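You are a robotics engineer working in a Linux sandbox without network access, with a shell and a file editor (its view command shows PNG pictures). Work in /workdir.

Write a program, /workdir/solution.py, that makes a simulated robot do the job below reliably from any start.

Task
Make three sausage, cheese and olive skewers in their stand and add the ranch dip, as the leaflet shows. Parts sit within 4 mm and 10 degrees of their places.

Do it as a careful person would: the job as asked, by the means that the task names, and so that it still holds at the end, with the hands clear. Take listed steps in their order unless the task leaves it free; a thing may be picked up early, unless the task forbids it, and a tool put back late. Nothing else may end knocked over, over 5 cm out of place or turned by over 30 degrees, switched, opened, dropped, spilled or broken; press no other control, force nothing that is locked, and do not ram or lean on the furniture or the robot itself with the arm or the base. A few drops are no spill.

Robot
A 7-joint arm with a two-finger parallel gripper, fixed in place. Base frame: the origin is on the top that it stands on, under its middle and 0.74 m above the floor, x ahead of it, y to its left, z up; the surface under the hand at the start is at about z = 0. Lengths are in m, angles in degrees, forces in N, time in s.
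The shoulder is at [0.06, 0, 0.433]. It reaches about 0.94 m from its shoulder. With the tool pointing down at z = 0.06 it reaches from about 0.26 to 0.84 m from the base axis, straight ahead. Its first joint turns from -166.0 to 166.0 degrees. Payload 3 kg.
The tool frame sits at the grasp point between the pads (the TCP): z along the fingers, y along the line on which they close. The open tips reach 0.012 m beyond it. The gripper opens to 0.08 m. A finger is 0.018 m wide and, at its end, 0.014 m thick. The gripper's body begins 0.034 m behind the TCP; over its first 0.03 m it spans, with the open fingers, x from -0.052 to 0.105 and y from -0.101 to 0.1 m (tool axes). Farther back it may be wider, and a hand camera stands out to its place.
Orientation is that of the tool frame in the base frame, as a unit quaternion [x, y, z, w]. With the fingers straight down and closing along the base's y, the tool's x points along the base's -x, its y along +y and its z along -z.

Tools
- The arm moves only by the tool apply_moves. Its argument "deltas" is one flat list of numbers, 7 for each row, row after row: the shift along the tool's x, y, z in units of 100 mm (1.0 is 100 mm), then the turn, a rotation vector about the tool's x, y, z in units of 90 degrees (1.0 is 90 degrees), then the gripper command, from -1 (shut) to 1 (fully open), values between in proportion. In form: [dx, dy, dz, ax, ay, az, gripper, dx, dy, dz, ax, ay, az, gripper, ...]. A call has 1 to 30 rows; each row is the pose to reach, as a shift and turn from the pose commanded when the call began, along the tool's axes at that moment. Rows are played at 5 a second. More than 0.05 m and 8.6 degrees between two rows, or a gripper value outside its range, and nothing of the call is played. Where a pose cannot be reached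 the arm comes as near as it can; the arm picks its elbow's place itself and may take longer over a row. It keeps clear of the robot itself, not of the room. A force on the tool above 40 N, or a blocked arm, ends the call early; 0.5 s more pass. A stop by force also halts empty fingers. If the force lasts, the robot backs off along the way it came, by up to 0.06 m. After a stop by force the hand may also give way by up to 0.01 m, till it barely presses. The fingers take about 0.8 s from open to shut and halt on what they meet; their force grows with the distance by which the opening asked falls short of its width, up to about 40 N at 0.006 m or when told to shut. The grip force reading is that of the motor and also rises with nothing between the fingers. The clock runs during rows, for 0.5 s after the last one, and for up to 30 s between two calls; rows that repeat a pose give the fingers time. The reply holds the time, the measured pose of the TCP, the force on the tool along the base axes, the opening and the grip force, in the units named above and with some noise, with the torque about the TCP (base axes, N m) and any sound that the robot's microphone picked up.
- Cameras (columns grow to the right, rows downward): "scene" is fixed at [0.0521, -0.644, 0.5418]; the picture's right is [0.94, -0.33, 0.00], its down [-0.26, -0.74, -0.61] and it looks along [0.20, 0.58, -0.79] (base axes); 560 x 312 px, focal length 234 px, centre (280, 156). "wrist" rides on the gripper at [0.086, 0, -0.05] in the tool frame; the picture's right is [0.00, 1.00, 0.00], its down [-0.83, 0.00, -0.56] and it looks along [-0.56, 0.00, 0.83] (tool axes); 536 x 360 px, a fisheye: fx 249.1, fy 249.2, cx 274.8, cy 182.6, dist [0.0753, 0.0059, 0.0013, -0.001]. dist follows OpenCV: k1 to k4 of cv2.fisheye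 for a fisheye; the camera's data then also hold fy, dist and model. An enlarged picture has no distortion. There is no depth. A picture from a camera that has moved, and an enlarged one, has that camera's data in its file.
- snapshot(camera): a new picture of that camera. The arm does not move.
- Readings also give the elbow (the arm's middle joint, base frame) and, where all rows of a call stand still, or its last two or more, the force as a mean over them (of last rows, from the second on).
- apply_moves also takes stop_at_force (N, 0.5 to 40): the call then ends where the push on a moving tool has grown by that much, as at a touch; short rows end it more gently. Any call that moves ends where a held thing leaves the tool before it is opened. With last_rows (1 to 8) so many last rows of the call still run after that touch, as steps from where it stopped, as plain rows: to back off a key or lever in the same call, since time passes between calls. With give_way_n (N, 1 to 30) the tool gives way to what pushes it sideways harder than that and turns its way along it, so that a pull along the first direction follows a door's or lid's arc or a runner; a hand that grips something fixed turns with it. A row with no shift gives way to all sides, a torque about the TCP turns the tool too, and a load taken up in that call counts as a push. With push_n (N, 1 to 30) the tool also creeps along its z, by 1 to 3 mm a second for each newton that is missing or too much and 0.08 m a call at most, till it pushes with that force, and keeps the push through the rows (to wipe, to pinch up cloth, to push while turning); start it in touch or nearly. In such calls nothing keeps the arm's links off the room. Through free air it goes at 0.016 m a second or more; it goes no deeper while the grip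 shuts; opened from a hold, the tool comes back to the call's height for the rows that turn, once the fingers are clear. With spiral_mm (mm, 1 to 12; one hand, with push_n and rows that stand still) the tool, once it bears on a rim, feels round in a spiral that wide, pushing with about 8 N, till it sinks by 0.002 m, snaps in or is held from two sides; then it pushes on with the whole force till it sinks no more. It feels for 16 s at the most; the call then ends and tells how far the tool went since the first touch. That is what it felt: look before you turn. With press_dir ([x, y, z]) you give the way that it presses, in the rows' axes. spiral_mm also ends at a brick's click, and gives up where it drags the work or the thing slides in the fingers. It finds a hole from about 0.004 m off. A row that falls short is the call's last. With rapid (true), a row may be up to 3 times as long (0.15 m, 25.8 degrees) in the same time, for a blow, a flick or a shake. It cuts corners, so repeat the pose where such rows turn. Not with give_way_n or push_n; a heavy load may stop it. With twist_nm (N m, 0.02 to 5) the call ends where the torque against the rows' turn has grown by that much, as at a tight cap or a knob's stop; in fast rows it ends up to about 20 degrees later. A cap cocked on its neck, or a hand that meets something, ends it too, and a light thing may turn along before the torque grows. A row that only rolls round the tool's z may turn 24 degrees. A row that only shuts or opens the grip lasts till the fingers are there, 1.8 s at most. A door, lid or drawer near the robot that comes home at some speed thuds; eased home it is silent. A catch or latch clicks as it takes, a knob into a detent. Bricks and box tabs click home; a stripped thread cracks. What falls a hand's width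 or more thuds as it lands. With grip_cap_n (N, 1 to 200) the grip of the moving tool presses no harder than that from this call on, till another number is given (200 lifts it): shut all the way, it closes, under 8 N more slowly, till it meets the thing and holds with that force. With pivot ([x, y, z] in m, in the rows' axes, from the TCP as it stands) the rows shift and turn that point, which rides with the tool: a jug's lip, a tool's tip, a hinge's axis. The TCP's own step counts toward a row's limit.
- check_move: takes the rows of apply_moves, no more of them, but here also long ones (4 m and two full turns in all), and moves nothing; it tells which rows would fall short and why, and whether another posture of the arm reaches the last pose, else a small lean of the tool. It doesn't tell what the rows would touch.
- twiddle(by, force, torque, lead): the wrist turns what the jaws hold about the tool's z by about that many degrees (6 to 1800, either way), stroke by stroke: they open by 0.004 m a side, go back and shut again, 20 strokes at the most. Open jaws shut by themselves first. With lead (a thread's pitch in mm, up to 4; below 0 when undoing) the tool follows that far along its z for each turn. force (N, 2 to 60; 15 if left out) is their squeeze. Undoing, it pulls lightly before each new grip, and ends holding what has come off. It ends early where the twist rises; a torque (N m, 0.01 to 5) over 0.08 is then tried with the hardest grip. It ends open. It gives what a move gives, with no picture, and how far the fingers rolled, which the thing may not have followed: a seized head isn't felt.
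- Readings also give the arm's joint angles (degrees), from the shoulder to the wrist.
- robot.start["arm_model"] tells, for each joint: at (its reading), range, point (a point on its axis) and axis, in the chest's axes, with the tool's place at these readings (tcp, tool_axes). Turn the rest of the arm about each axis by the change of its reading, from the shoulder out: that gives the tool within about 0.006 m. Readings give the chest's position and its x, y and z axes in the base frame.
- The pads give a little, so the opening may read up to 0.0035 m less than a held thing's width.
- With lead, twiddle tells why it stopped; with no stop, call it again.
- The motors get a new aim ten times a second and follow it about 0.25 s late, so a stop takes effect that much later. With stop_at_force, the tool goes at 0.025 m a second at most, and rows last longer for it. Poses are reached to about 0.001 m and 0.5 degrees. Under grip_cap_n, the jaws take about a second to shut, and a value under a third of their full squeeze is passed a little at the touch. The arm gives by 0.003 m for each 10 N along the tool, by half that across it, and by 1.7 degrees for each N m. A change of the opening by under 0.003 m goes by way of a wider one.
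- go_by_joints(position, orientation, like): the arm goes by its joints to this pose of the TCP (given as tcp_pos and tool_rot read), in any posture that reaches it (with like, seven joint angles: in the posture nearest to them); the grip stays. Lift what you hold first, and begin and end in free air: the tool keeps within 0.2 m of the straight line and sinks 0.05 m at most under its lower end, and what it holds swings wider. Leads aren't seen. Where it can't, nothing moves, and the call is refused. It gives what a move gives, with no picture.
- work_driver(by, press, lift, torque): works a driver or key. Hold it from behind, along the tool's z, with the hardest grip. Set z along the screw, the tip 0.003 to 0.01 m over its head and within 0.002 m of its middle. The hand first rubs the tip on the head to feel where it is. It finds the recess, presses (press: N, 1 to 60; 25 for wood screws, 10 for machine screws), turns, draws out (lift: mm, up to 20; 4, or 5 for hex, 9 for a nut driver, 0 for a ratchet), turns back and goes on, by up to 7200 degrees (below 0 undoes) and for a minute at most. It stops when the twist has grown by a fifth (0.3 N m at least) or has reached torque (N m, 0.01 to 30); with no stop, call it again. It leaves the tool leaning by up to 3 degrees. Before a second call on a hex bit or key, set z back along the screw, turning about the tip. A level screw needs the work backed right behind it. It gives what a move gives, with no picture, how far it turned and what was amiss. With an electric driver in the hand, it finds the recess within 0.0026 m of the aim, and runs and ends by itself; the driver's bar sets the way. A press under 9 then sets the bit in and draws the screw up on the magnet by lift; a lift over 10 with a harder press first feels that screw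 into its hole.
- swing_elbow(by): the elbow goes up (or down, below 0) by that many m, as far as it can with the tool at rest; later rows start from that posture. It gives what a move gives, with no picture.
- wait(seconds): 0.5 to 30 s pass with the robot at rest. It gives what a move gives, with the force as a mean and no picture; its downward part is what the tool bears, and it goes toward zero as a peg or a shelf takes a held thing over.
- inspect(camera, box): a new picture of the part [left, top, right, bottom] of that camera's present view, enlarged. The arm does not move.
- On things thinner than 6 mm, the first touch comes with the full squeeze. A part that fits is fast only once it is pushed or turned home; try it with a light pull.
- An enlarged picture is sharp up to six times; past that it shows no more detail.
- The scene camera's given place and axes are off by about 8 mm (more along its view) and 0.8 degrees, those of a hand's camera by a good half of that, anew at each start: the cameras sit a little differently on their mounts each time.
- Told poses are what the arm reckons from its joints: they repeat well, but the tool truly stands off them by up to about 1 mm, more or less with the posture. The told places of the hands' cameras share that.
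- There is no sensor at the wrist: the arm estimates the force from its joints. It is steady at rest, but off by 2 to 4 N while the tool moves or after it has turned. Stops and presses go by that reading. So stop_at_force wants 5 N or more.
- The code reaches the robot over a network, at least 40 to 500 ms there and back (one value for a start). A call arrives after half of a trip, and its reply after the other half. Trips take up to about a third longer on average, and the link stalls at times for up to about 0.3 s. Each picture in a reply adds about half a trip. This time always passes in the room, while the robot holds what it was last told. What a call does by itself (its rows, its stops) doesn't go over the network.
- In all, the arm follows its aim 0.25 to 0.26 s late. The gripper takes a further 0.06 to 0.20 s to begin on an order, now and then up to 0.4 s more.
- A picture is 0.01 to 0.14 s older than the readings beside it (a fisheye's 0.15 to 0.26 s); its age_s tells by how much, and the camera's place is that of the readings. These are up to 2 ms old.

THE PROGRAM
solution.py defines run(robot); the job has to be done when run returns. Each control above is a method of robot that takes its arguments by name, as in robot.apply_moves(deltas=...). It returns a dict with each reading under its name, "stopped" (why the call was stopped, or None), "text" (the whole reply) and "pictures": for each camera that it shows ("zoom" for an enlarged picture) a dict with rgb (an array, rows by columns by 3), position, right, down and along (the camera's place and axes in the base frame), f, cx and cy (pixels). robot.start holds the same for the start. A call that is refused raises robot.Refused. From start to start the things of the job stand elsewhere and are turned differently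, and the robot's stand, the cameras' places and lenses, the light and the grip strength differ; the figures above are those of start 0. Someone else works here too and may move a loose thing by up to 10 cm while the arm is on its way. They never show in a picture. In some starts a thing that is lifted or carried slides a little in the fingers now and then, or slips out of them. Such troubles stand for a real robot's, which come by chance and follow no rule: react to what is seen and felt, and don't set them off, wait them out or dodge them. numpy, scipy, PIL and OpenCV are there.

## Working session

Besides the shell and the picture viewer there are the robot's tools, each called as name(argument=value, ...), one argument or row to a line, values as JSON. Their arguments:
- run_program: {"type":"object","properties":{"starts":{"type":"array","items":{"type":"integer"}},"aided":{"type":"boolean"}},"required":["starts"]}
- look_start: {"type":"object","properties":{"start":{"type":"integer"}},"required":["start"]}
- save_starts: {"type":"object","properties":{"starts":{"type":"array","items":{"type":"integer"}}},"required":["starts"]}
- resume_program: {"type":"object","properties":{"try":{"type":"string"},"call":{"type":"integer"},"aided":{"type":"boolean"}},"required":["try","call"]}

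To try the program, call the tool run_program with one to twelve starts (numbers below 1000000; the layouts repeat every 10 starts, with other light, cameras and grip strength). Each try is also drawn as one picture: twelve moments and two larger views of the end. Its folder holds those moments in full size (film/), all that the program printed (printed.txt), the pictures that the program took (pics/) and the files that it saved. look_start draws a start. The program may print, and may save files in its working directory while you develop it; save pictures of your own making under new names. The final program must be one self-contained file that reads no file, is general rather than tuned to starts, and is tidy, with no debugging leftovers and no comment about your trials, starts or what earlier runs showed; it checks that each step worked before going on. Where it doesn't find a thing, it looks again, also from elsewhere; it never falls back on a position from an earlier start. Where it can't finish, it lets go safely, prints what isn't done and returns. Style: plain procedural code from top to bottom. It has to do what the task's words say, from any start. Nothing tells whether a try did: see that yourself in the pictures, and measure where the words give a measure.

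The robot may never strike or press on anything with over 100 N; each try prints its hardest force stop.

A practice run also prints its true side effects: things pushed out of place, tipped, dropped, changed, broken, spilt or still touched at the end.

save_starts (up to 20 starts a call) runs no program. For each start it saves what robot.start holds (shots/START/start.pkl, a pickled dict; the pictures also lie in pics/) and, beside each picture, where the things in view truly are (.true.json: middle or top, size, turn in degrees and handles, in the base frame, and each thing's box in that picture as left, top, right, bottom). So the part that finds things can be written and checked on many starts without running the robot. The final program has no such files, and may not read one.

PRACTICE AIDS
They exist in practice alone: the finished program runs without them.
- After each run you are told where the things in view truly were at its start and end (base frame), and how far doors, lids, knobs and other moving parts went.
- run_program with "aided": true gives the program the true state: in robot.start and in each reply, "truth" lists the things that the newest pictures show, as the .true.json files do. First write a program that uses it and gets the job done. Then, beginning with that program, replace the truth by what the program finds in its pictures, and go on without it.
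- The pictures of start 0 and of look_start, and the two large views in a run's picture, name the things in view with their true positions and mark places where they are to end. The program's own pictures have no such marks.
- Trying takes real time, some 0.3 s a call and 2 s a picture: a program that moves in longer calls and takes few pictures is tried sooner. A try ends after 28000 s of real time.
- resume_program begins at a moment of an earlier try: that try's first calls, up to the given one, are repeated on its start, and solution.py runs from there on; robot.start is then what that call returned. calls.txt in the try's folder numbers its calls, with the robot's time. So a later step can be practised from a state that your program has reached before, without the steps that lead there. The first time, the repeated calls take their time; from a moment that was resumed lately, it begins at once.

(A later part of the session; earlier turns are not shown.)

View /workdir/pics/m.png

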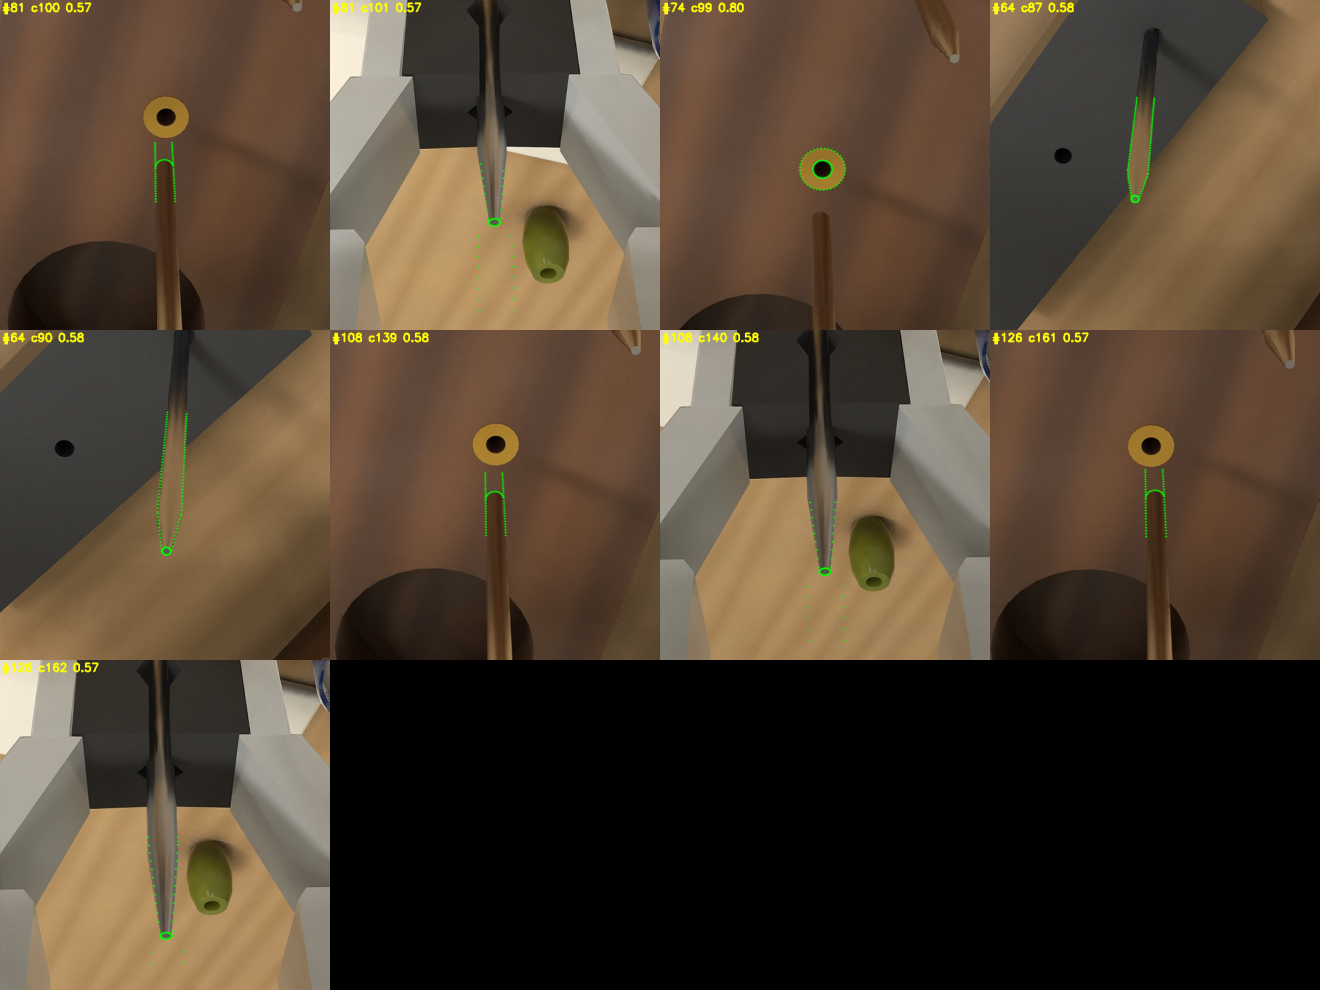

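```bash
cd /workdir && wc -l src/*.py dev/*.py && cat src/a_head.py src/b_shapes.py
```

```text
   168 src/a_head.py
    81 src/b_shapes.py
   266 src/c_vision.py
   254 src/d_motion.py
   320 src/e_look.py
   366 src/f_task.py
     4 dev/build.py
    20 dev/cls.py
    26 dev/e1.py
    33 dev/e2.py
    24 dev/e3.py
    18 dev/e4.py
    18 dev/e5.py
     9 dev/ed.py
    24 dev/emu.py
    93 dev/hooks.py
    43 dev/lib0.py
    43 dev/meas.py
    16 dev/mont.py
    31 dev/ov.py
  1457 dev/sol_012.py
  1552 dev/sol_015.py
    20 dev/sv.py
    36 dev/t1.py
    25 dev/t2.py
    22 dev/t3.py
    25 dev/t4.py
    16 dev/t5.py
    12 dev/t6.py
    11 dev/t7.py
    11 dev/t8.py
    28 dev/t9.py
    36 dev/x_posture.py
  5108 total
"""Make three sausage, cheese and olive skewers in their stand and add the ranch dip.

The hand camera surveys the table and is calibrated on the stand. Then, in the leaflet's order,
the picks go into the sockets, the sausage, cheese and olives go onto the picks and the pot goes
into the recess. Every thing is measured where it lies, again in the fingers and again in its place.

Lengths are in metres and angles in degrees. A pose is a pair (position, 3 x 3 axes).
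"""
from itertools import islice
from types import SimpleNamespace

import cv2
import numpy as np
from scipy import ndimage
from scipy.optimize import least_squares
from scipy.spatial.transform import Rotation

UP = np.array([0.0, 0.0, 1.0])
SHOULDER = np.array([0.06, 0.0, 0.433])
ROBOT_BASE = [((-0.19, -0.14, 0.078), (0.152, 0.20, 0.10)), ((-0.10, -0.10, 0.0), (0.135, 0.10, 0.45))]
HAND = [((-0.022, -0.102, -0.10), (0.022, 0.102, -0.0344)), ((-0.053, -0.017, -0.085), (-0.02, 0.017, -0.044)),
        ((0.083, -0.014, -0.08), (0.098, 0.014, -0.046)), ((0.072, -0.014, -0.083), (0.108, 0.014, -0.056)),
        ((0.02, -0.014, -0.10), (0.09, 0.014, -0.07)), ((-0.068, -0.092, -0.14), (0.046, 0.046, -0.095)),
        ((-0.05, -0.05, -0.27), (0.05, 0.05, -0.14))]
GENTLE_GRIP, FULL_GRIP = 15, 200
TOUCH_FORCE = 6
WRIST_FLIP = 85

SIZE = {"stand": (0.24, 0.08, 0.03), "rest": (0.12, 0.04, 0.025), "pick": (0.0035, 0.0035, 0.105),
        "sausage": (0.03, 0.03, 0.016), "cheese": (0.02, 0.02, 0.02), "olive": (0.021, 0.021, 0.024),
        "pot": (0.05, 0.05, 0.04)}
FOOD = ("sausage", "cheese", "olive")
ORDER = ("pick",) + FOOD + ("pot",)
SOCKETS = (-0.085, -0.03, 0.025)
SOCKET_DEPTH = 0.022
RECESS, RECESS_RADIUS, RECESS_DEPTH = 0.083, 0.024, 0.022
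REST_HOLES = (-0.04, 0.0, 0.04)
REST_DEPTH = 0.02
PLATE_HEIGHT = 0.007
CLUTTER_HEIGHT = 0.055
LEAFLET_LEAN = np.radians(63)

CELL = 0.0025
MAP_HALF = 0.92

arm = SimpleNamespace()
world = SimpleNamespace()


class Trouble(Exception):
    """A step did not work; the text says why."""


# ---------------------------------------------------------------- geometry

def unit(v):
    return v / (np.linalg.norm(v, axis=-1, keepdims=True) + 1e-12)


def turn(vector):
    return Rotation.from_rotvec(np.asarray(vector, float), degrees=True).as_matrix()


def turn_onto(a, b):
    """The smallest turn that takes direction a to direction b."""
    axis = np.cross(a, b)
    return turn(unit(axis) * np.degrees(np.arctan2(np.linalg.norm(axis), a @ b)))


def angle_between(a, b):
    return np.degrees(np.arccos(np.clip(unit(a) @ unit(b), -1, 1)))


def wrap(angle, middle=0.0, period=360.0):
    return (angle - middle + period / 2) % period - period / 2 + middle


def heading(v):
    return np.degrees(np.arctan2(v[1], v[0]))


def level(angle):
    return np.array([np.cos(np.radians(angle)), np.sin(np.radians(angle)), 0.0])


def apart(a, b):
    return np.hypot(a[0] - b[0], a[1] - b[1])


def chain(a, b):
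    return a[0] + a[1] @ b[0], a[1] @ b[1]


def undo(a):
    return -a[1].T @ a[0], a[1].T


def carry(pose, points):
    return np.asarray(points, float) @ pose[1].T + pose[0]


def shifted(pose, by):
    return pose[0] + by, pose[1]


def upright(position, yaw=0.0):
    return np.array(position, float), turn(UP * yaw)


def backed(pose, by):
    return pose[0] - by * pose[1][:, 2], pose[1]


def turn_vector(a, b):
    """The turn from pose a to pose b, about a's axes."""
    return Rotation.from_matrix(a[1].T @ b[1]).as_rotvec(degrees=True)


def between(a, b, share):
    return a[0] + share * (b[0] - a[0]), a[1] @ turn(share * turn_vector(a, b))


def tool_axes(yaw, tilt=0.0, roll=0.0):
    """Fingers down and the camera looking along yaw; a positive tilt raises the camera's side."""
    return Rotation.from_euler("ZXY", [yaw, roll, tilt + 180], degrees=True).as_matrix()


def to_polar(pose):
    """Azimuth, radius and height about the shoulder's axis, then yaw against the azimuth, tilt and roll."""
    yaw, roll, tilt = Rotation.from_matrix(pose[1]).as_euler("ZXY", degrees=True)
    azimuth = heading(pose[0] - SHOULDER)
    return np.array([azimuth, apart(pose[0], SHOULDER), pose[0][2], wrap(yaw - azimuth, 45), wrap(tilt - 180), roll])


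def from_polar(polar):
    azimuth, radius, z, yaw, tilt, roll = polar
    return np.r_[SHOULDER[:2], z] + radius * level(azimuth), tool_axes(azimuth + yaw, tilt, roll)


def box_corners(low, high):
    return np.array([[x, y, z] for x in (low[0], high[0]) for y in (low[1], high[1]) for z in (low[2], high[2])])


def box_skin(low, high, spacing):
    """Points on the faces of a box."""
    lines = [np.linspace(a, b, int(np.ceil((b - a) / spacing)) + 1) for a, b in zip(low, high)]
    points = np.stack(np.meshgrid(*lines), -1).reshape(-1, 3)
    return points[(np.isclose(points, low) | np.isclose(points, high)).any(1)]


def box_distances(points, boxes):
    """For each box, the distance to the nearest of the points; below zero where one is inside."""
    low, high = np.array(boxes, np.float32).transpose(1, 2, 0)[..., None]
    points = np.ascontiguousarray(points.T, np.float32)[:, None]
    out = np.maximum(low - points, points - high)
    deepest, outside = out.max(0).min(1, initial=1.0), np.sqrt((np.maximum(out, 0) ** 2).sum(0).min(1, initial=1.0))
    return np.where(deepest < 0, deepest, outside)


def finger_boxes(gap):
    boxes = []
    for inner, outer, top, bottom, half in ((0, 0.014, -0.006, 0.0115, 0.009), (0.007, 0.019, -0.014, -0.006, 0.01),
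                                            (0.010, 0.0245, -0.034, -0.014, 0.0105)):
        boxes.append(((-half, gap / 2 + inner, top), (half, gap / 2 + outer, bottom)))
        boxes.append(((-half, -gap / 2 - outer, top), (half, -gap / 2 - inner, bottom)))
    return boxes


# ---------------------------------------------------------------- shapes
# A shape is a table of edge samples: point, tangent, the two faces' normals, sharpness and weight.
# A negative weight marks where no edge should be.

def samples(points, tangents, face_a, face_b, sharp):
    columns = [np.broadcast_to(np.asarray(v, float), points.shape) for v in (points, tangents, face_a, face_b)]
    return np.column_stack(columns + [np.full(len(points), float(sharp)), np.ones(len(points))])


def circle(count):
    a = np.arange(count) * 2 * np.pi / count
    return np.c_[np.cos(a), np.sin(a), 0 * a], np.c_[-np.sin(a), np.cos(a), 0 * a]


def rim(centre, radius, normal=UP, count=24):
    out, along = circle(count)
    return samples(np.asarray(centre) + radius * out, along, normal, normal, True)


def revolved(profile, spacing, count=48):
    """A convex body of revolution from its (radius, z) corners, listed upward."""
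    out, along = circle(count)
    profile = np.array(profile, float)
    slopes = unit(np.diff(profile, axis=0))
    normals = [np.array([0.0, -1.0])] + [np.array([dz, -dr]) for dr, dz in slopes] + [np.array([0.0, 1.0])]
    parts = []
    for k, (radius, z) in enumerate(profile):
        below, above = normals[k], normals[k + 1]
        parts.append(samples(radius * out + z * UP, along, below[0] * out + below[1] * UP,
                             above[0] * out + above[1] * UP, below @ above < 0.75))
    for k, (dr, dz) in enumerate(slopes):
        steps = int(np.ceil(np.linalg.norm(profile[k + 1] - profile[k]) / spacing))
        sides = [dz * (out + side * np.pi / count * along) - dr * UP for side in (-1, 1)]
        for share in (np.arange(steps) + 0.5) / steps:
            radius, z = profile[k] + share * (profile[k + 1] - profile[k])
            parts.append(samples(radius * out + z * UP, dr * out + dz * UP, sides[0], sides[1], False))
    return np.vstack(parts)


def block(size, spacing, rounding=0.0):
    inner, eye, parts = np.array(size) / 2 - rounding, np.eye(3), []
    for k in range(3):
        steps = int(np.ceil(size[k] / spacing))
        line = np.outer((np.arange(steps) + 0.5) / steps - 0.5, eye[k] * 2 * inner[k])
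        for a, b in [(i * eye[k - 1], j * eye[k - 2]) for i in (-1, 1) for j in (-1, 1)]:
            for arc in ((0, 15, 30), (30, 45, 60), (60, 75, 90)) if rounding else ((0, 45, 90),):
                face_a, out, face_b = (level(angle) @ [a, b, UP] for angle in arc)
                parts.append(samples(line + (a + b) * inner + rounding * out, eye[k], face_a, face_b, arc[1] == 45))
    return np.vstack(parts)


def hole_rims(kind, radius):
    return [rim(side * UP * SIZE[kind][2] / 2, radius, side * UP) for side in (-1, 1)]


def make_shapes():
    sockets = [rim((x, 0, 0.015), radius, count=20) for x in SOCKETS for radius in (0.005, 0.0021)]
    olive = [(0.0068, -0.012), (0.0094, -0.007), (0.0104, 0.0), (0.0094, 0.007), (0.0068, 0.012)]
    pot, out = [(0.0212, -0.02), (0.0246, 0.0192), (0.0243, 0.0199), (0.0236, 0.0202)], circle(48)[0]
    pick = revolved([(0.00175, -0.0525), (0.00175, 0.0425), (0.0006, 0.0525)], 0.001, 32)
    beyond = revolved([(0.00175, -0.0645), (0.00175, 0.0645)], 0.001, 32)
    beyond = beyond[(beyond[:, 12] == 0) & (abs(beyond[:, 2]) > 0.053)] * np.r_[np.ones(13), -0.7]
    return {
        "stand": np.vstack([block(SIZE["stand"], 0.005), rim((RECESS, 0, 0.015), RECESS_RADIUS, count=40)] + sockets),
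        "socket": np.vstack([rim((0, 0, 0), 0.005, count=40), rim((0, 0, 0), 0.0021, count=40)]),
        "recess": rim((0, 0, 0), RECESS_RADIUS, count=80),
        "rest": block(SIZE["rest"], 0.004),
        "pick": pick,
        "tip": pick[pick[:, 2] > 0.008],
        "ends": np.vstack([pick[abs(pick[:, 2]) > 0.038], beyond]),
        "hole": rim((0, 0, 0), 0.00245, count=40),
        "sausage": np.vstack([revolved([(0.015, -0.008), (0.015, 0.008)], 0.002)] + hole_rims("sausage", 0.0035)),
        "cheese": np.vstack([block(SIZE["cheese"], 0.002, 0.0006)] + hole_rims("cheese", 0.00245)),
        "olive": np.vstack([revolved(olive, 0.0015)] + hole_rims("olive", 0.0035)),
        "pot": np.vstack([revolved(pot, 0.002), rim(UP * 0.019, 0.0227, 0.3 * UP + out, 48), rim(UP * 0.0133, 0.0221, 0.3 * UP - out, 48)]),
    }


SHAPES = make_shapes()
```

```bash
cd /workdir && cat src/c_vision.py
```

```text
# ---------------------------------------------------------------- pictures
# A view is a picture of the hand camera with the tool's pose and opening at that moment.

def camera_pose(view):
    return chain(view["tool"], arm.mount)


def project(view, points, camera=None):
    """Pixels of points given in the base frame, or in the frame in which the camera's pose is given."""
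    position, axes = camera_pose(view) if camera is None else camera
    x, y, z = np.moveaxis((np.asarray(points, float) - position) @ axes, -1, 0)
    if "dist" in view:
        off = np.hypot(x, y) + 1e-9
        angle = np.minimum(np.arctan2(off, z), 1.6)
        scale = angle * np.polyval(list(view["dist"][::-1]) + [1.0], angle ** 2) / off
    else:
        scale = 1 / np.maximum(z, 1e-3)
    return np.stack([view["cx"] + view["f"] * x * scale, view["cy"] + view.get("fy", view["f"]) * y * scale], -1)


def lookup(image, pixels):
    pixels = pixels.astype(np.float32)
    return cv2.remap(image, pixels[..., 0], pixels[..., 1], cv2.INTER_LINEAR, borderValue=0)


def blank_out(image, pixels):
    cv2.fillConvexPoly(image, cv2.convexHull(np.clip(pixels, -3000, 3000).astype(np.int32)), 0)


def free_pixels(view):
    """1 where the picture shows the room, 0 where it shows the hand or nothing."""
    if "free" not in view:
        free = np.ones(view["rgb"].shape[:2], np.float32)
        for low, high in finger_boxes(view["gap"]) + [((0, -0.1, -0.06), HAND[0][1])]:
            blank_out(free, project(view, box_corners(np.array(low) - arm.slack, np.array(high) + arm.slack), arm.mount))
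        if "dist" in view:
            rows, columns = np.indices(free.shape)
            free[(rows > 0.92 * len(free)) | (np.hypot(columns - view["cx"], rows - view["cy"]) > 1.08 * view["f"])] = 0
        view["free"] = free
    return view["free"]


def log_colours(view):
    """Per pixel: log red/green, log green/blue and log green."""
    smooth = cv2.GaussianBlur(view["rgb"].astype(np.float32), (0, 0), 0.7 if "dist" in view else 1.5)
    r, g, b = cv2.split(np.log(smooth + 4))
    return np.dstack([r - g, g - b, g])


def table_colour(views):
    pixels = np.vstack([log_colours(view)[free_pixels(view) > 0] for view in views])
    a, b, light = pixels.T
    wood = pixels[(a > 0.05) & (a < 0.45) & (b > 0.18) & (b < 0.7) & (light > np.median(light) - 0.35)]
    return np.median(wood, axis=0)


def colour_mask(view, kind):
    """1 where a pixel has the colour of that kind of thing, judged against the table's colour."""
    if "tones" not in view:
        view["tones"] = (log_colours(view) - world.table_colour).astype(np.float32)
    a, b, light = cv2.split(view["tones"])
    rules = {
        "table": lambda: (abs(a) < 0.075) & (b > -0.11) & (b < 0.16) & (light > -0.55),
        "paper": lambda: (a + b < -0.22) & (light > -0.6),
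        "stand": lambda: (light < -0.28) & (a + b > -0.33) & (a - b > 0.02),
        "rest": lambda: (a + b < -0.3) & (light < 0.05),
        "sausage": lambda: (a - b > 0.24) & (a > 0.1) & ((light > -0.5) | (a > 0.27)),
        "cheese": lambda: (b > 0.26) & (a > 0.03) & (b > a + 0.12),
        "olive": lambda: (a < -0.07) & (b > 0.05),
        "pot": lambda: (a + b < -0.42) & (light < 0.15),
        "dip": lambda: (a + b < -0.2) & (light > 0.05),
    }
    return rules[kind]().astype(np.float32)


def edge_maps(view, blur):
    """For 12 directions, how near each pixel is to an edge of that direction (0 to 1)."""
    if "edges" not in view:
        r, g, b = cv2.split(np.sqrt(view["rgb"].astype(np.float32) + 4))
        image = cv2.GaussianBlur(np.dstack([(r + g + b) / 3, r - g, (r + g) / 2 - b]), (0, 0), 0.7 if "dist" in view else 1.3)
        gx, gy = cv2.Sobel(image, -1, 1, 0, scale=0.125), cv2.Sobel(image, -1, 0, 1, scale=0.125)
        xx, xy, yy = (gx * gx).sum(2), (gx * gy).sum(2), (gy * gy).sum(2)
        angle = 0.5 * np.arctan2(2 * xy, xx - yy)
        strength = np.sqrt(0.5 * (xx + yy + np.hypot(xx - yy, 2 * xy)))
        normal = np.dstack([np.cos(angle), np.sin(angle)])
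        grid = np.dstack(np.indices(strength.shape)[::-1])
        before, after = lookup(strength, grid - normal), lookup(strength, grid + normal)
        crest = (strength > before) & (strength >= after)
        crest[[0, 1, -2, -1]] = crest[:, [0, 1, -2, -1]] = False
        offset = (after - before)[crest] / (2 * (2 * strength - before - after)[crest] + 1e-9)
        x, y = (grid[crest] + offset[:, None] * normal[crest]).T
        weight = strength[crest] ** 3 / (strength[crest] ** 3 + max(0.05, 2.8 * np.median(strength)) ** 3)
        maps = np.zeros((12,) + strength.shape, np.float32)
        for k in range(12):
            share = weight * np.clip(1.9 - abs(wrap(np.degrees(angle[crest]) - 15 * k, period=180)) / 15, 0, 1)
            on = share > 0.02
            for dx in (0, 1):
                for dy in (0, 1):
                    col, row = x[on].astype(int) + dx, y[on].astype(int) + dy
                    np.add.at(maps[k], (row, col), share[on] * (1 - abs(col - x[on])) * (1 - abs(row - y[on])))
        view["edges"] = {0: maps}
    if blur not in view["edges"]:
        spread = [cv2.GaussianBlur(m, (0, 0), blur) for m in view["edges"][0]]
        view["edges"][blur] = np.tanh(np.vstack(spread) * blur * 3.0) * np.tile(free_pixels(view), (12, 1))
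    return view["edges"][blur]


def outline(shape, pose, view, camera):
    """The shape's edge samples that show in the view: their points, direction numbers and weights."""
    sight = carry(undo(pose), camera[0]) - shape[:, :3]
    front_a, front_b = (sight * shape[:, 6:9]).sum(1) > 0, (sight * shape[:, 9:12]).sum(1) > 0
    shown = shape[(front_a != front_b) | (front_a & (shape[:, 12] > 0))]
    pixels = project(view, carry(pose, shown[:, :3]), camera)
    step = project(view, carry(pose, shown[:, :3] + 1e-4 * shown[:, 3:6]), camera) - pixels
    direction = np.round(np.degrees(np.arctan2(step[:, 0], -step[:, 1])) / 15).astype(int) % 12
    seen = lookup(free_pixels(view), pixels[None])[0] > 0.5 if len(shown) else np.zeros(0, bool)
    return shown[seen, :3], direction[seen], shown[seen, 13]


def fit(shape, pose, views, shift, tilt=(0, 0, 0), pivot=(0, 0, 0), in_hand=False, rounds=12):
    """Move a shape until its outline lies on the views' edges; gives its pose and the share that does (0 to 1).

    shift and tilt are the doubts about the pose: along the frame's axes, and about the shape's own
    axes through pivot. With in_hand the pose is in the tool's frame.
    """
    doubt = np.r_[np.broadcast_to(shift, 3), tilt].astype(float)
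    free, pivot = doubt > 0, np.asarray(pivot, float)
    cameras = [arm.mount if in_hand else camera_pose(view) for view in views]

    def poses_of(changes):
        full = np.zeros((len(changes), 6))
        full[:, free] = changes * doubt[free]
        axes = pose[1] @ turn(full[:, 3:])
        return pose[0] + full[:, :3] + pose[1] @ pivot - axes @ pivot, axes

    def support(changes, blur=None):
        positions, axes = poses_of(changes)
        total, count = np.zeros(len(changes)), 0.0
        for view, camera in zip(views, cameras):
            points, direction, weight = outline(shape, (positions[0], axes[0]), view, camera)
            if len(points) < 4:
                continue
            pixels = project(view, points @ axes.transpose(0, 2, 1) + positions[:, None], camera)
            scatter = np.sqrt(np.median(((pixels - pixels[0]) ** 2).sum(2)))
            maps = edge_maps(view, blur or 2 ** int(np.clip(np.round(np.log2(scatter / 2.5 + 0.01)), 0, 3)))
            rows = len(maps) // 12
            pixels[..., 1] = np.clip(pixels[..., 1], 0, rows - 1) + direction * rows
            total += lookup(maps, pixels) @ weight
            count += weight[weight > 0].sum()
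        return total / max(count, 0.25 * len(shape) ** 0.8)

    best, spread = np.zeros(free.sum()), np.eye(free.sum())
    for _ in range(rounds if free.any() else 0):
        changes = np.vstack([best, best + world.random.standard_normal((80 + 60 * len(best), len(best))) @ np.linalg.cholesky(spread).T])
        merit = support(changes) - 0.004 * (changes ** 2).sum(1)
        top = changes[np.argsort(-merit)[:len(changes) // 12]]
        best = top[:len(top) // 2].mean(0)
        spread = 0.8 * (top - best).T @ (top - best) / len(top) + 0.2 * spread
    positions, axes = poses_of(best[None])
    return (positions[0], axes[0]), support(best[None], 1)[0]


# ---------------------------------------------------------------- finding things

def ground_grid(centre, half, z):
    line = np.arange(-half, half + CELL / 2, CELL)
    x, y = np.meshgrid(centre[0] + line, centre[1] + line, indexing="ij")
    return np.dstack([x, y, np.full_like(x, z)])


def from_above(view, grid, *kinds):
    """Where the view sees the grid's points, and its colour masks there."""
    pixels = project(view, grid)
    sight = grid - camera_pose(view)[0]
    seen = (lookup(free_pixels(view), pixels) > 0.9) & (np.hypot(sight[..., 0], sight[..., 1]) < -2.2 * sight[..., 2])
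    return [seen] + [lookup(colour_mask(view, kind), pixels) * seen for kind in kinds]


def stencil(inside, outer, yaw=None):
    """A kernel that averages between two outlines: circles of these radii, or rectangles of these half sizes."""
    x, y, _ = np.moveaxis(ground_grid((0, 0), np.ceil(np.linalg.norm(outer) / CELL) * CELL, 0), -1, 0)
    if yaw is None:
        mask = (np.hypot(x, y) >= inside) & (np.hypot(x, y) < outer)
    else:
        c, s, _ = level(yaw)
        u, v = abs(c * x + s * y), abs(c * y - s * x)
        mask = (u < outer[0]) & (v < outer[1]) & ((u >= inside[0]) | (v >= inside[1]))
    return (mask / mask.sum()).astype(np.float32)


def peaks(score, grid, floor, spacing):
    top = (score == ndimage.maximum_filter(score, int(spacing / CELL) | 1)) & (score > floor)
    found = []
    for i, j in sorted(zip(*np.nonzero(top)), key=lambda cell: -score[cell]):
        if all(apart(grid[i, j], grid[cell]) > spacing / 2 for cell in found):
            found.append((i, j))
    return found


def spot_round(kind, views, centre, half):
    """Likely places of a piece of food or the pot, best first, as (position, score)."""
    radius, height = SIZE[kind][0] / 2, SIZE[kind][2]
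    grid = ground_grid(centre, half, 0.038 if kind == "pot" else 0.015)
    scores = [np.zeros(grid.shape[:2], np.float32)]
    for view in views:
        if kind == "pot":
            _, blue, dip = from_above(view, grid, "pot", "dip")
            ring = cv2.filter2D(cv2.dilate(blue, np.ones((2, 2))), -1, stencil(0.021, 0.027))
            scores.append(np.minimum(2 * ring, cv2.filter2D(dip, -1, stencil(0, 0.019))) - 0.5 * cv2.filter2D(dip, -1, stencil(0.025, 0.029)))
        else:
            _, mask = from_above(view, grid, kind)
            scores.append(cv2.filter2D(mask, -1, stencil(0, radius)) - 1.5 * cv2.filter2D(mask, -1, stencil(radius + 0.006, radius + 0.012)))
    score = np.sort(scores, axis=0)[-min(len(views), 2):].mean(0)
    return [(np.r_[grid[cell][:2], height / 2], score[cell]) for cell in peaks(score, grid, 0.25, 3.2 * radius)
            if wall_distance(grid[cell]) > 0]


def spot_block(kind, views, centre, half):
    """The pose of the stand or the pick rest and how well its edges fit, or None."""
    grid = ground_grid(centre, half, SIZE[kind][2])
    layers = [from_above(view, grid, kind) for view in views]
    mask = (sum(layer[1] for layer in layers) / np.maximum(sum(layer[0] * 1.0 for layer in layers), 1)).astype(np.float32)
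    half_size, yaws = np.array(SIZE[kind][:2]) / 2, np.arange(0, 180, 5)
    scores = np.array([cv2.filter2D(mask, -1, stencil((0, 0), half_size, yaw))
                       - cv2.filter2D(mask, -1, stencil(half_size + 0.005, half_size + 0.025, yaw)) for yaw in yaws])
    tried = []
    for cell in [c for c in peaks(scores.max(0), grid, 0.3, 0.08) if wall_distance(grid[c]) > 0][:4]:
        position, yaw = np.r_[grid[cell][:2], SIZE[kind][2] / 2], yaws[scores[:, cell[0], cell[1]].argmax()]
        for view in sorted(views, key=lambda v: apart(camera_pose(v)[0], position))[:2]:
            for flip in (0, 180) if kind == "stand" else (0,):
                pose, merit = fit(SHAPES[kind], upright(position, yaw + flip), [view], (0.006, 0.006, arm.slack), (0, 0, 3), rounds=9)
                tried.append((merit + 0.5 * scores[:, cell[0], cell[1]].max(), merit, (np.r_[pose[0][:2], position[2]], pose[1])))
    return max(tried, key=lambda t: t[0])[:0:-1] if tried else None


def map_room(views):
    """Distance maps to what is on the table besides the job's things: tall (leaflets, walls), low and flat (plates)."""
    grid = ground_grid((0, 0), MAP_HALF, 0)
    seen, table, paper = np.sum([from_above(view, grid, "table", "paper") for view in views], axis=0)
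    covered = (seen > 0) & (table < np.maximum(0.5, 0.3 * seen))
    white = (paper > 0.5 * seen) & (seen > 0)

    def grown(mask, by):
        return ndimage.distance_transform_edt(~mask) * CELL <= by if mask.any() else mask

    def wider_than(mask, width):
        return grown(~grown(~mask, width / 2), 0.7 * width) & mask

    beyond = (seen == 0) & (np.hypot(grid[..., 0], grid[..., 1]) > 0.6)
    sheet = ~grown(~grown(white, 0.04), 0.04)
    open_table = grown(~grown(covered | (seen == 0), 0.004), 0.004)
    blots, _ = ndimage.label(open_table)
    open_table &= np.bincount(blots.ravel())[blots] * CELL ** 2 > 0.004
    tall = wider_than((sheet & ~open_table) | beyond, 0.13) & ~beyond
    low = wider_than(covered & ~white & ~tall, 0.125)
    flat = wider_than(~grown(~grown(white & covered, 0.012), 0.012) & ~tall, 0.055)
    world.maps = {name: ((ndimage.distance_transform_edt(~mask) - ndimage.distance_transform_edt(mask)) * CELL
                         if mask.any() else np.ones(mask.shape)) for name, mask in (("tall", tall), ("low", low), ("flat", flat))}


def wall_distance(points, name="tall"):
    """Level distance to the nearest thing of that map; below zero inside it."""
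    cells = np.clip(np.round((np.asarray(points)[..., :2] + MAP_HALF) / CELL).astype(int), 0, len(world.maps[name]) - 1)
    return world.maps[name][cells[..., 0], cells[..., 1]]
```

```bash
cd /workdir && cat src/d_motion.py
```

```text
# ---------------------------------------------------------------- room to move
# A thing has a kind, a pose and a base: the stand or the rest that it sits in, or None.

def make_skins():
    skins = {kind: SHAPES[kind][::3, :3] for kind in FOOD + ("pot",)}
    skins.update({kind: box_skin(-np.array(SIZE[kind]) / 2, np.array(SIZE[kind]) / 2, 0.008) for kind in ("stand", "rest")})
    skins["pick"] = np.vstack([circle(4)[0] * (0.003 + 0.025 * z) + z * UP for z in np.linspace(-0.0525, 0.0525, 22)])
    return skins


SKINS = make_skins()
HAND_SKIN = np.vstack([box_skin(low, high, 0.02) for low, high in HAND])


def corners(kind, pose, margin=0.0):
    half = np.array(SIZE[kind]) / 2 + margin
    return carry(pose, box_corners(-half, half))


def obstacles(without=None):
    return np.vstack([np.zeros((0, 3))] + [carry(thing.pose, SKINS[thing.kind]) for thing in world.things
                                          if thing is not without and thing is not arm.load])


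def wrist_centre(pose):
    flange = backed(pose, 0.21)[0]
    inward = SHOULDER - flange
    return flange + 0.088 * unit(inward - (inward @ pose[1][:, 2]) * pose[1][:, 2])


def reach_margin(pose):
    """How far the wrist is from being too near to the shoulder or too far from it."""
    stretch = np.linalg.norm(wrist_centre(pose) - SHOULDER)
    return min(stretch - 0.21, 0.70 - stretch)


def gaps(pose, opening, points, loaded=False):
    """Distances from each part of the hand, and from its load if asked, to the points and to the room."""
    points = points[np.linalg.norm(points - backed(pose, 0.08)[0], axis=1) < 0.22]
    fingers = finger_boxes(opening)
    found = list(box_distances(carry(undo(pose), points), HAND + fingers))
    body, tips = carry(pose, HAND_SKIN), carry(pose, np.vstack([box_corners(*box) for box in fingers[:2]]))
    if loaded:
        load, half = chain(pose, arm.held), np.array(SIZE[arm.load.kind]) / 2
        found += list(box_distances(carry(undo(load), points), [(-half, half)]))
        tips = np.vstack([tips, corners(arm.load.kind, load)])
        found.append(tips[:, 2].min() - PLATE_HEIGHT)
    found += list(box_distances(np.vstack([body, tips]), ROBOT_BASE))
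    body = np.vstack([body, wrist_centre(pose) + box_corners([-0.05] * 3, [0.05] * 3)])
    every = np.vstack([body, tips])
    return np.array(found + [
        body[:, 2].min() - PLATE_HEIGHT,
        np.maximum(wall_distance(tips, "flat"), 4 * (tips[:, 2] - PLATE_HEIGHT)).min(),
        np.maximum(wall_distance(every, "low"), every[:, 2] - CLUTTER_HEIGHT).min(),
        (wall_distance(every) * np.sin(LEAFLET_LEAN) + every[:, 2] * np.cos(LEAFLET_LEAN)).min() - 0.004,
        max((wall_distance(every) + 0.1 * every[:, 2]).min() / 3 + 0.01, 0.008)])


def strain(poses, opening, points):
    """How awkward these poses of one orientation are; infinite where the hand does not fit or reach."""
    _, _, _, yaw, tilt, roll = to_polar(poses[0])
    margin, least = min(reach_margin(pose) for pose in poses), 1.0
    if abs(yaw - 45) > 152 or margin < 0:
        return np.inf
    for pose in poses:
        least = np.minimum(least, gaps(pose, opening, points))
        if least.min() < 0.002:
            return np.inf
    return 3 * np.exp(-least / 0.005).sum() + 2 * np.exp(-margin / 0.012) + 0.5 * ((yaw - 30) / 150) ** 4 + (np.hypot(tilt, roll) / 40) ** 2


# ---------------------------------------------------------------- the arm's posture

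def read_model(start):
    model, chest = start["arm_model"], (np.array(start["chest position"]), np.transpose(start["chest axes"]))
    arm.pivots, arm.axes, arm.at = carry(chest, model["point"]), unit(model["axis"] @ chest[1].T), np.array(model["at"])
    position, axes = chain(chest, (np.array(model["tcp"]), np.transpose(model["tool_axes"])))
    arm.tool_at = position, Rotation.from_matrix(axes).as_matrix()
    arm.limits = np.transpose(model["range"]) + [[3], [-2]]
    arm.limits[:, 4] = -WRIST_FLIP, WRIST_FLIP


def forward(joints):
    """The tool's pose at these joint angles, and how it moves with each of them."""
    pose, pivots, axes = (np.zeros(3), np.eye(3)), [], []
    for pivot, axis, spin in zip(arm.pivots, arm.axes, turn(arm.axes * (joints - arm.at)[:, None])):
        pivots.append(carry(pose, pivot))
        axes.append(pose[1] @ axis)
        pose = chain(pose, (pivot - spin @ pivot, spin))
    pose = chain(pose, arm.tool_at)
    return pose, np.hstack([np.cross(axes, pose[0] - pivots), axes]).T


def follow(joints, path):
    """The joint angles after the path, the joints moving the least; None if one nears its end or the wrist flips."""
    low, high = np.minimum(arm.limits[0], joints - 0.5), np.maximum(arm.limits[1], joints + 0.5)
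    pose, rates = forward(joints)
    for goal in path:
        for _ in range(40):
            miss = np.r_[goal[0] - pose[0], np.radians(pose[1] @ turn_vector(pose, goal))]
            size = np.linalg.norm(miss)
            if size < 0.002:
                break
            joints = joints + np.degrees(rates.T @ np.linalg.solve(rates @ rates.T + 1e-4 * np.eye(6), miss / max(1, size / 0.07)))
            pose, rates = forward(joints)
        if size >= 0.002 or (joints < low).any() or (joints > high).any():
            return None
    return joints


def natural(*path):
    """The joint angles after the path when the arm comes to it from a posture with the elbow up, or None."""
    azimuth, _, _, yaw, _, _ = to_polar(path[0])
    return follow(np.array([azimuth, 15, 0, 130, 0, 45, -yaw]), path)


# ---------------------------------------------------------------- moving

def note(reply):
    arm.pose = np.array(reply["tcp_pos"], float), Rotation.from_quat(reply["tool_rot"]).as_matrix()
    arm.gap, arm.joints = reply["finger_gap"], np.array(reply["joint angles"], float)
    return reply["stopped"]


def check_load():
    if arm.load and arm.opening == 0 and arm.gap < 0.4 * SIZE[arm.load.kind][0]:
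        thing, arm.load = arm.load, None
        thing.pose, thing.failures = upright(np.r_[chain(arm.pose, arm.held)[0][:2], 0.01]), -1
        raise Trouble(f"the {thing.kind} left the fingers")


def rows_for(poses):
    rows, last = [], np.zeros(3)
    for pose in poses:
        vector = turn_vector(arm.aim, pose)
        last = min(vector, vector - 360 * unit(vector), key=lambda v: np.linalg.norm(v - last))
        rows += [*(10 * (pose[0] - arm.aim[0]) @ arm.aim[1]), *(last / 90), arm.opening / 0.04 - 1]
    return [float(value) for value in rows]


def play(poses, **options):
    """One call through these poses; gives why it was stopped, or None."""
    stopped = note(arm.robot.apply_moves(deltas=rows_for(poses), grip_cap_n=arm.squeeze, **options))
    astray = np.linalg.norm(arm.pose[0] - poses[-1][0]) > 0.003 or np.linalg.norm(turn_vector(arm.pose, poses[-1])) > 1.5
    arm.aim = arm.pose if stopped or astray else between(poses[-1], arm.pose, 0.3)
    check_load()
    return stopped


def glide(path, step=0.04, **options):
    """Follow the poses with a soft start and stop, by about step in a row."""
    path = [arm.aim] + path
    lengths = [max(np.linalg.norm(b[0] - a[0]) / step, np.linalg.norm(turn_vector(a, b)) / 7, 1e-6) for a, b in zip(path, path[1:])]
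    marks = np.r_[0, np.cumsum(lengths)]
    calls = int(np.ceil(marks[-1] / 25))
    for call in range(calls):
        count = int(np.ceil(marks[-1] / calls)) + 2
        speeds = np.minimum(np.minimum(np.arange(count) + 1, count - np.arange(count)) / 3, 1)
        places = np.interp((call + np.cumsum(speeds) / speeds.sum()) * marks[-1] / calls, marks, np.arange(len(path)))
        poses = [between(path[k], path[k + 1], place - k) for place in places for k in [min(int(place), len(path) - 2)]]
        stopped = play(poses + poses[-1:], **options)
        if stopped:
            return stopped
    return None


def go(*path, step=0.02, **options):
    stopped = glide(list(path), step, **options)
    if stopped or np.linalg.norm(arm.pose[0] - path[-1][0]) > 0.008:
        raise Trouble(f"the hand did not get where it should ({stopped or 'out of reach'})")


def settle(pose, point):
    """Go to the pose, then take out the sideways miss that the arm's friction leaves at this point of the tool."""
    go(pose, step=0.01)
    for _ in range(3):
        miss = carry(pose, point) - carry(arm.pose, point)
        if np.hypot(*miss[:2]) < 0.0005:
            break
        play([shifted(arm.aim, 0.7 * miss)] * 2)


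def feel(pose, step=0.002):
    """Creep to the pose; tells whether something was touched on the way."""
    return bool(glide([pose], step, stop_at_force=TOUCH_FORCE))


def grip(opening):
    arm.opening = min(opening, 0.08)
    play([arm.aim] * 3)


def reachable(path):
    every = int(np.ceil(len(path) / 29))
    return "fall short" not in arm.robot.check_move(deltas=rows_for(path[-2::-every][::-1] + path[-1:]))["text"]


def is_clear(path):
    """Whether the hand and its load keep their distance along the path, or as much of it as they have at its ends."""
    points, opening, loaded = obstacles(), max(arm.gap, arm.opening), arm.load is not None
    first, last = (gaps(pose, opening, points, loaded) for pose in (arm.aim, path[-1]))
    needed = np.r_[np.minimum(np.minimum(first, last) - 0.003, 0.018)[:-1], 0]
    return all((gaps(pose, opening, points, loaded) >= needed).all() for pose in path[1::2] + path[::2])


def holds_pot():
    return arm.load is not None and arm.load.kind == "pot"


def routes(goal):
    """Ways up, round the robot and down to the goal, the lowest first."""
    start, end = to_polar(arm.aim), to_polar(goal)
    for rise in (0, 0.02, 0.04, 0.07, 0.1, 0.14, 0.19, 0.25):
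        for pull, slant in ((0, 1), (0.4, 1), (0.4, 0), (0.8, 1), (0.8, 0)):
            stops = [start, start.copy(), end.copy(), end]
            for stop in stops[1:3]:
                stop[1] += pull * (0.4 - stop[1])
                stop[2] = max(start[2], end[2]) + rise
                stop[4:] *= 1 if holds_pot() else slant
            path = []
            for a, b in zip(stops, stops[1:]):
                count = int(np.ceil(np.abs((b - a) / (3, 0.02, 0.02, 8, 6, 6)).max()))
                path += [from_polar(a + (b - a) * (k + 1) / count) for k in range(count)]
            yield path + [goal]


def travel(goal, then=()):
    """Go to the goal if there is a way to it and the arm can go on through the further poses."""
    if natural(goal, *then) is None:
        return False
    ways = (path for path in routes(goal) if is_clear(path) and follow(arm.joints, path + list(then)) is not None)
    for path in islice(ways, 4):
        if reachable(path + list(then)):
            go(*path, step=0.025 if arm.load else 0.04)
            return True
    return False


def straighten(beyond):
    """Where a joint has drifted more than this from the natural posture, go back to that, as near to here as is clear."""
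    for rise in (0, 0.03, 0.06, 0.1, 0.15, 0.2):
        polar = to_polar(arm.aim)
        goal = from_polar(polar + (0, min(8 * rise, 1) * (0.4 - polar[1]), rise, 0, 0, 0))
        joints = natural(goal)
        if joints is None:
            continue
        if rise == 0 and abs(joints - arm.joints).max() < beyond:
            return
        path = [forward(arm.joints + share * (joints - arm.joints))[0] for share in np.linspace(0, 1, 25)]
        if is_clear(path) and not (holds_pot() and max(angle_between(pose[1] @ arm.held[1][:, 2], UP) for pose in path) > 8):
            note(arm.robot.go_by_joints(position=goal[0].tolist(), orientation=Rotation.from_matrix(goal[1]).as_quat().tolist(), like=joints.tolist()))
            arm.aim = arm.pose
            check_load()
            return
```

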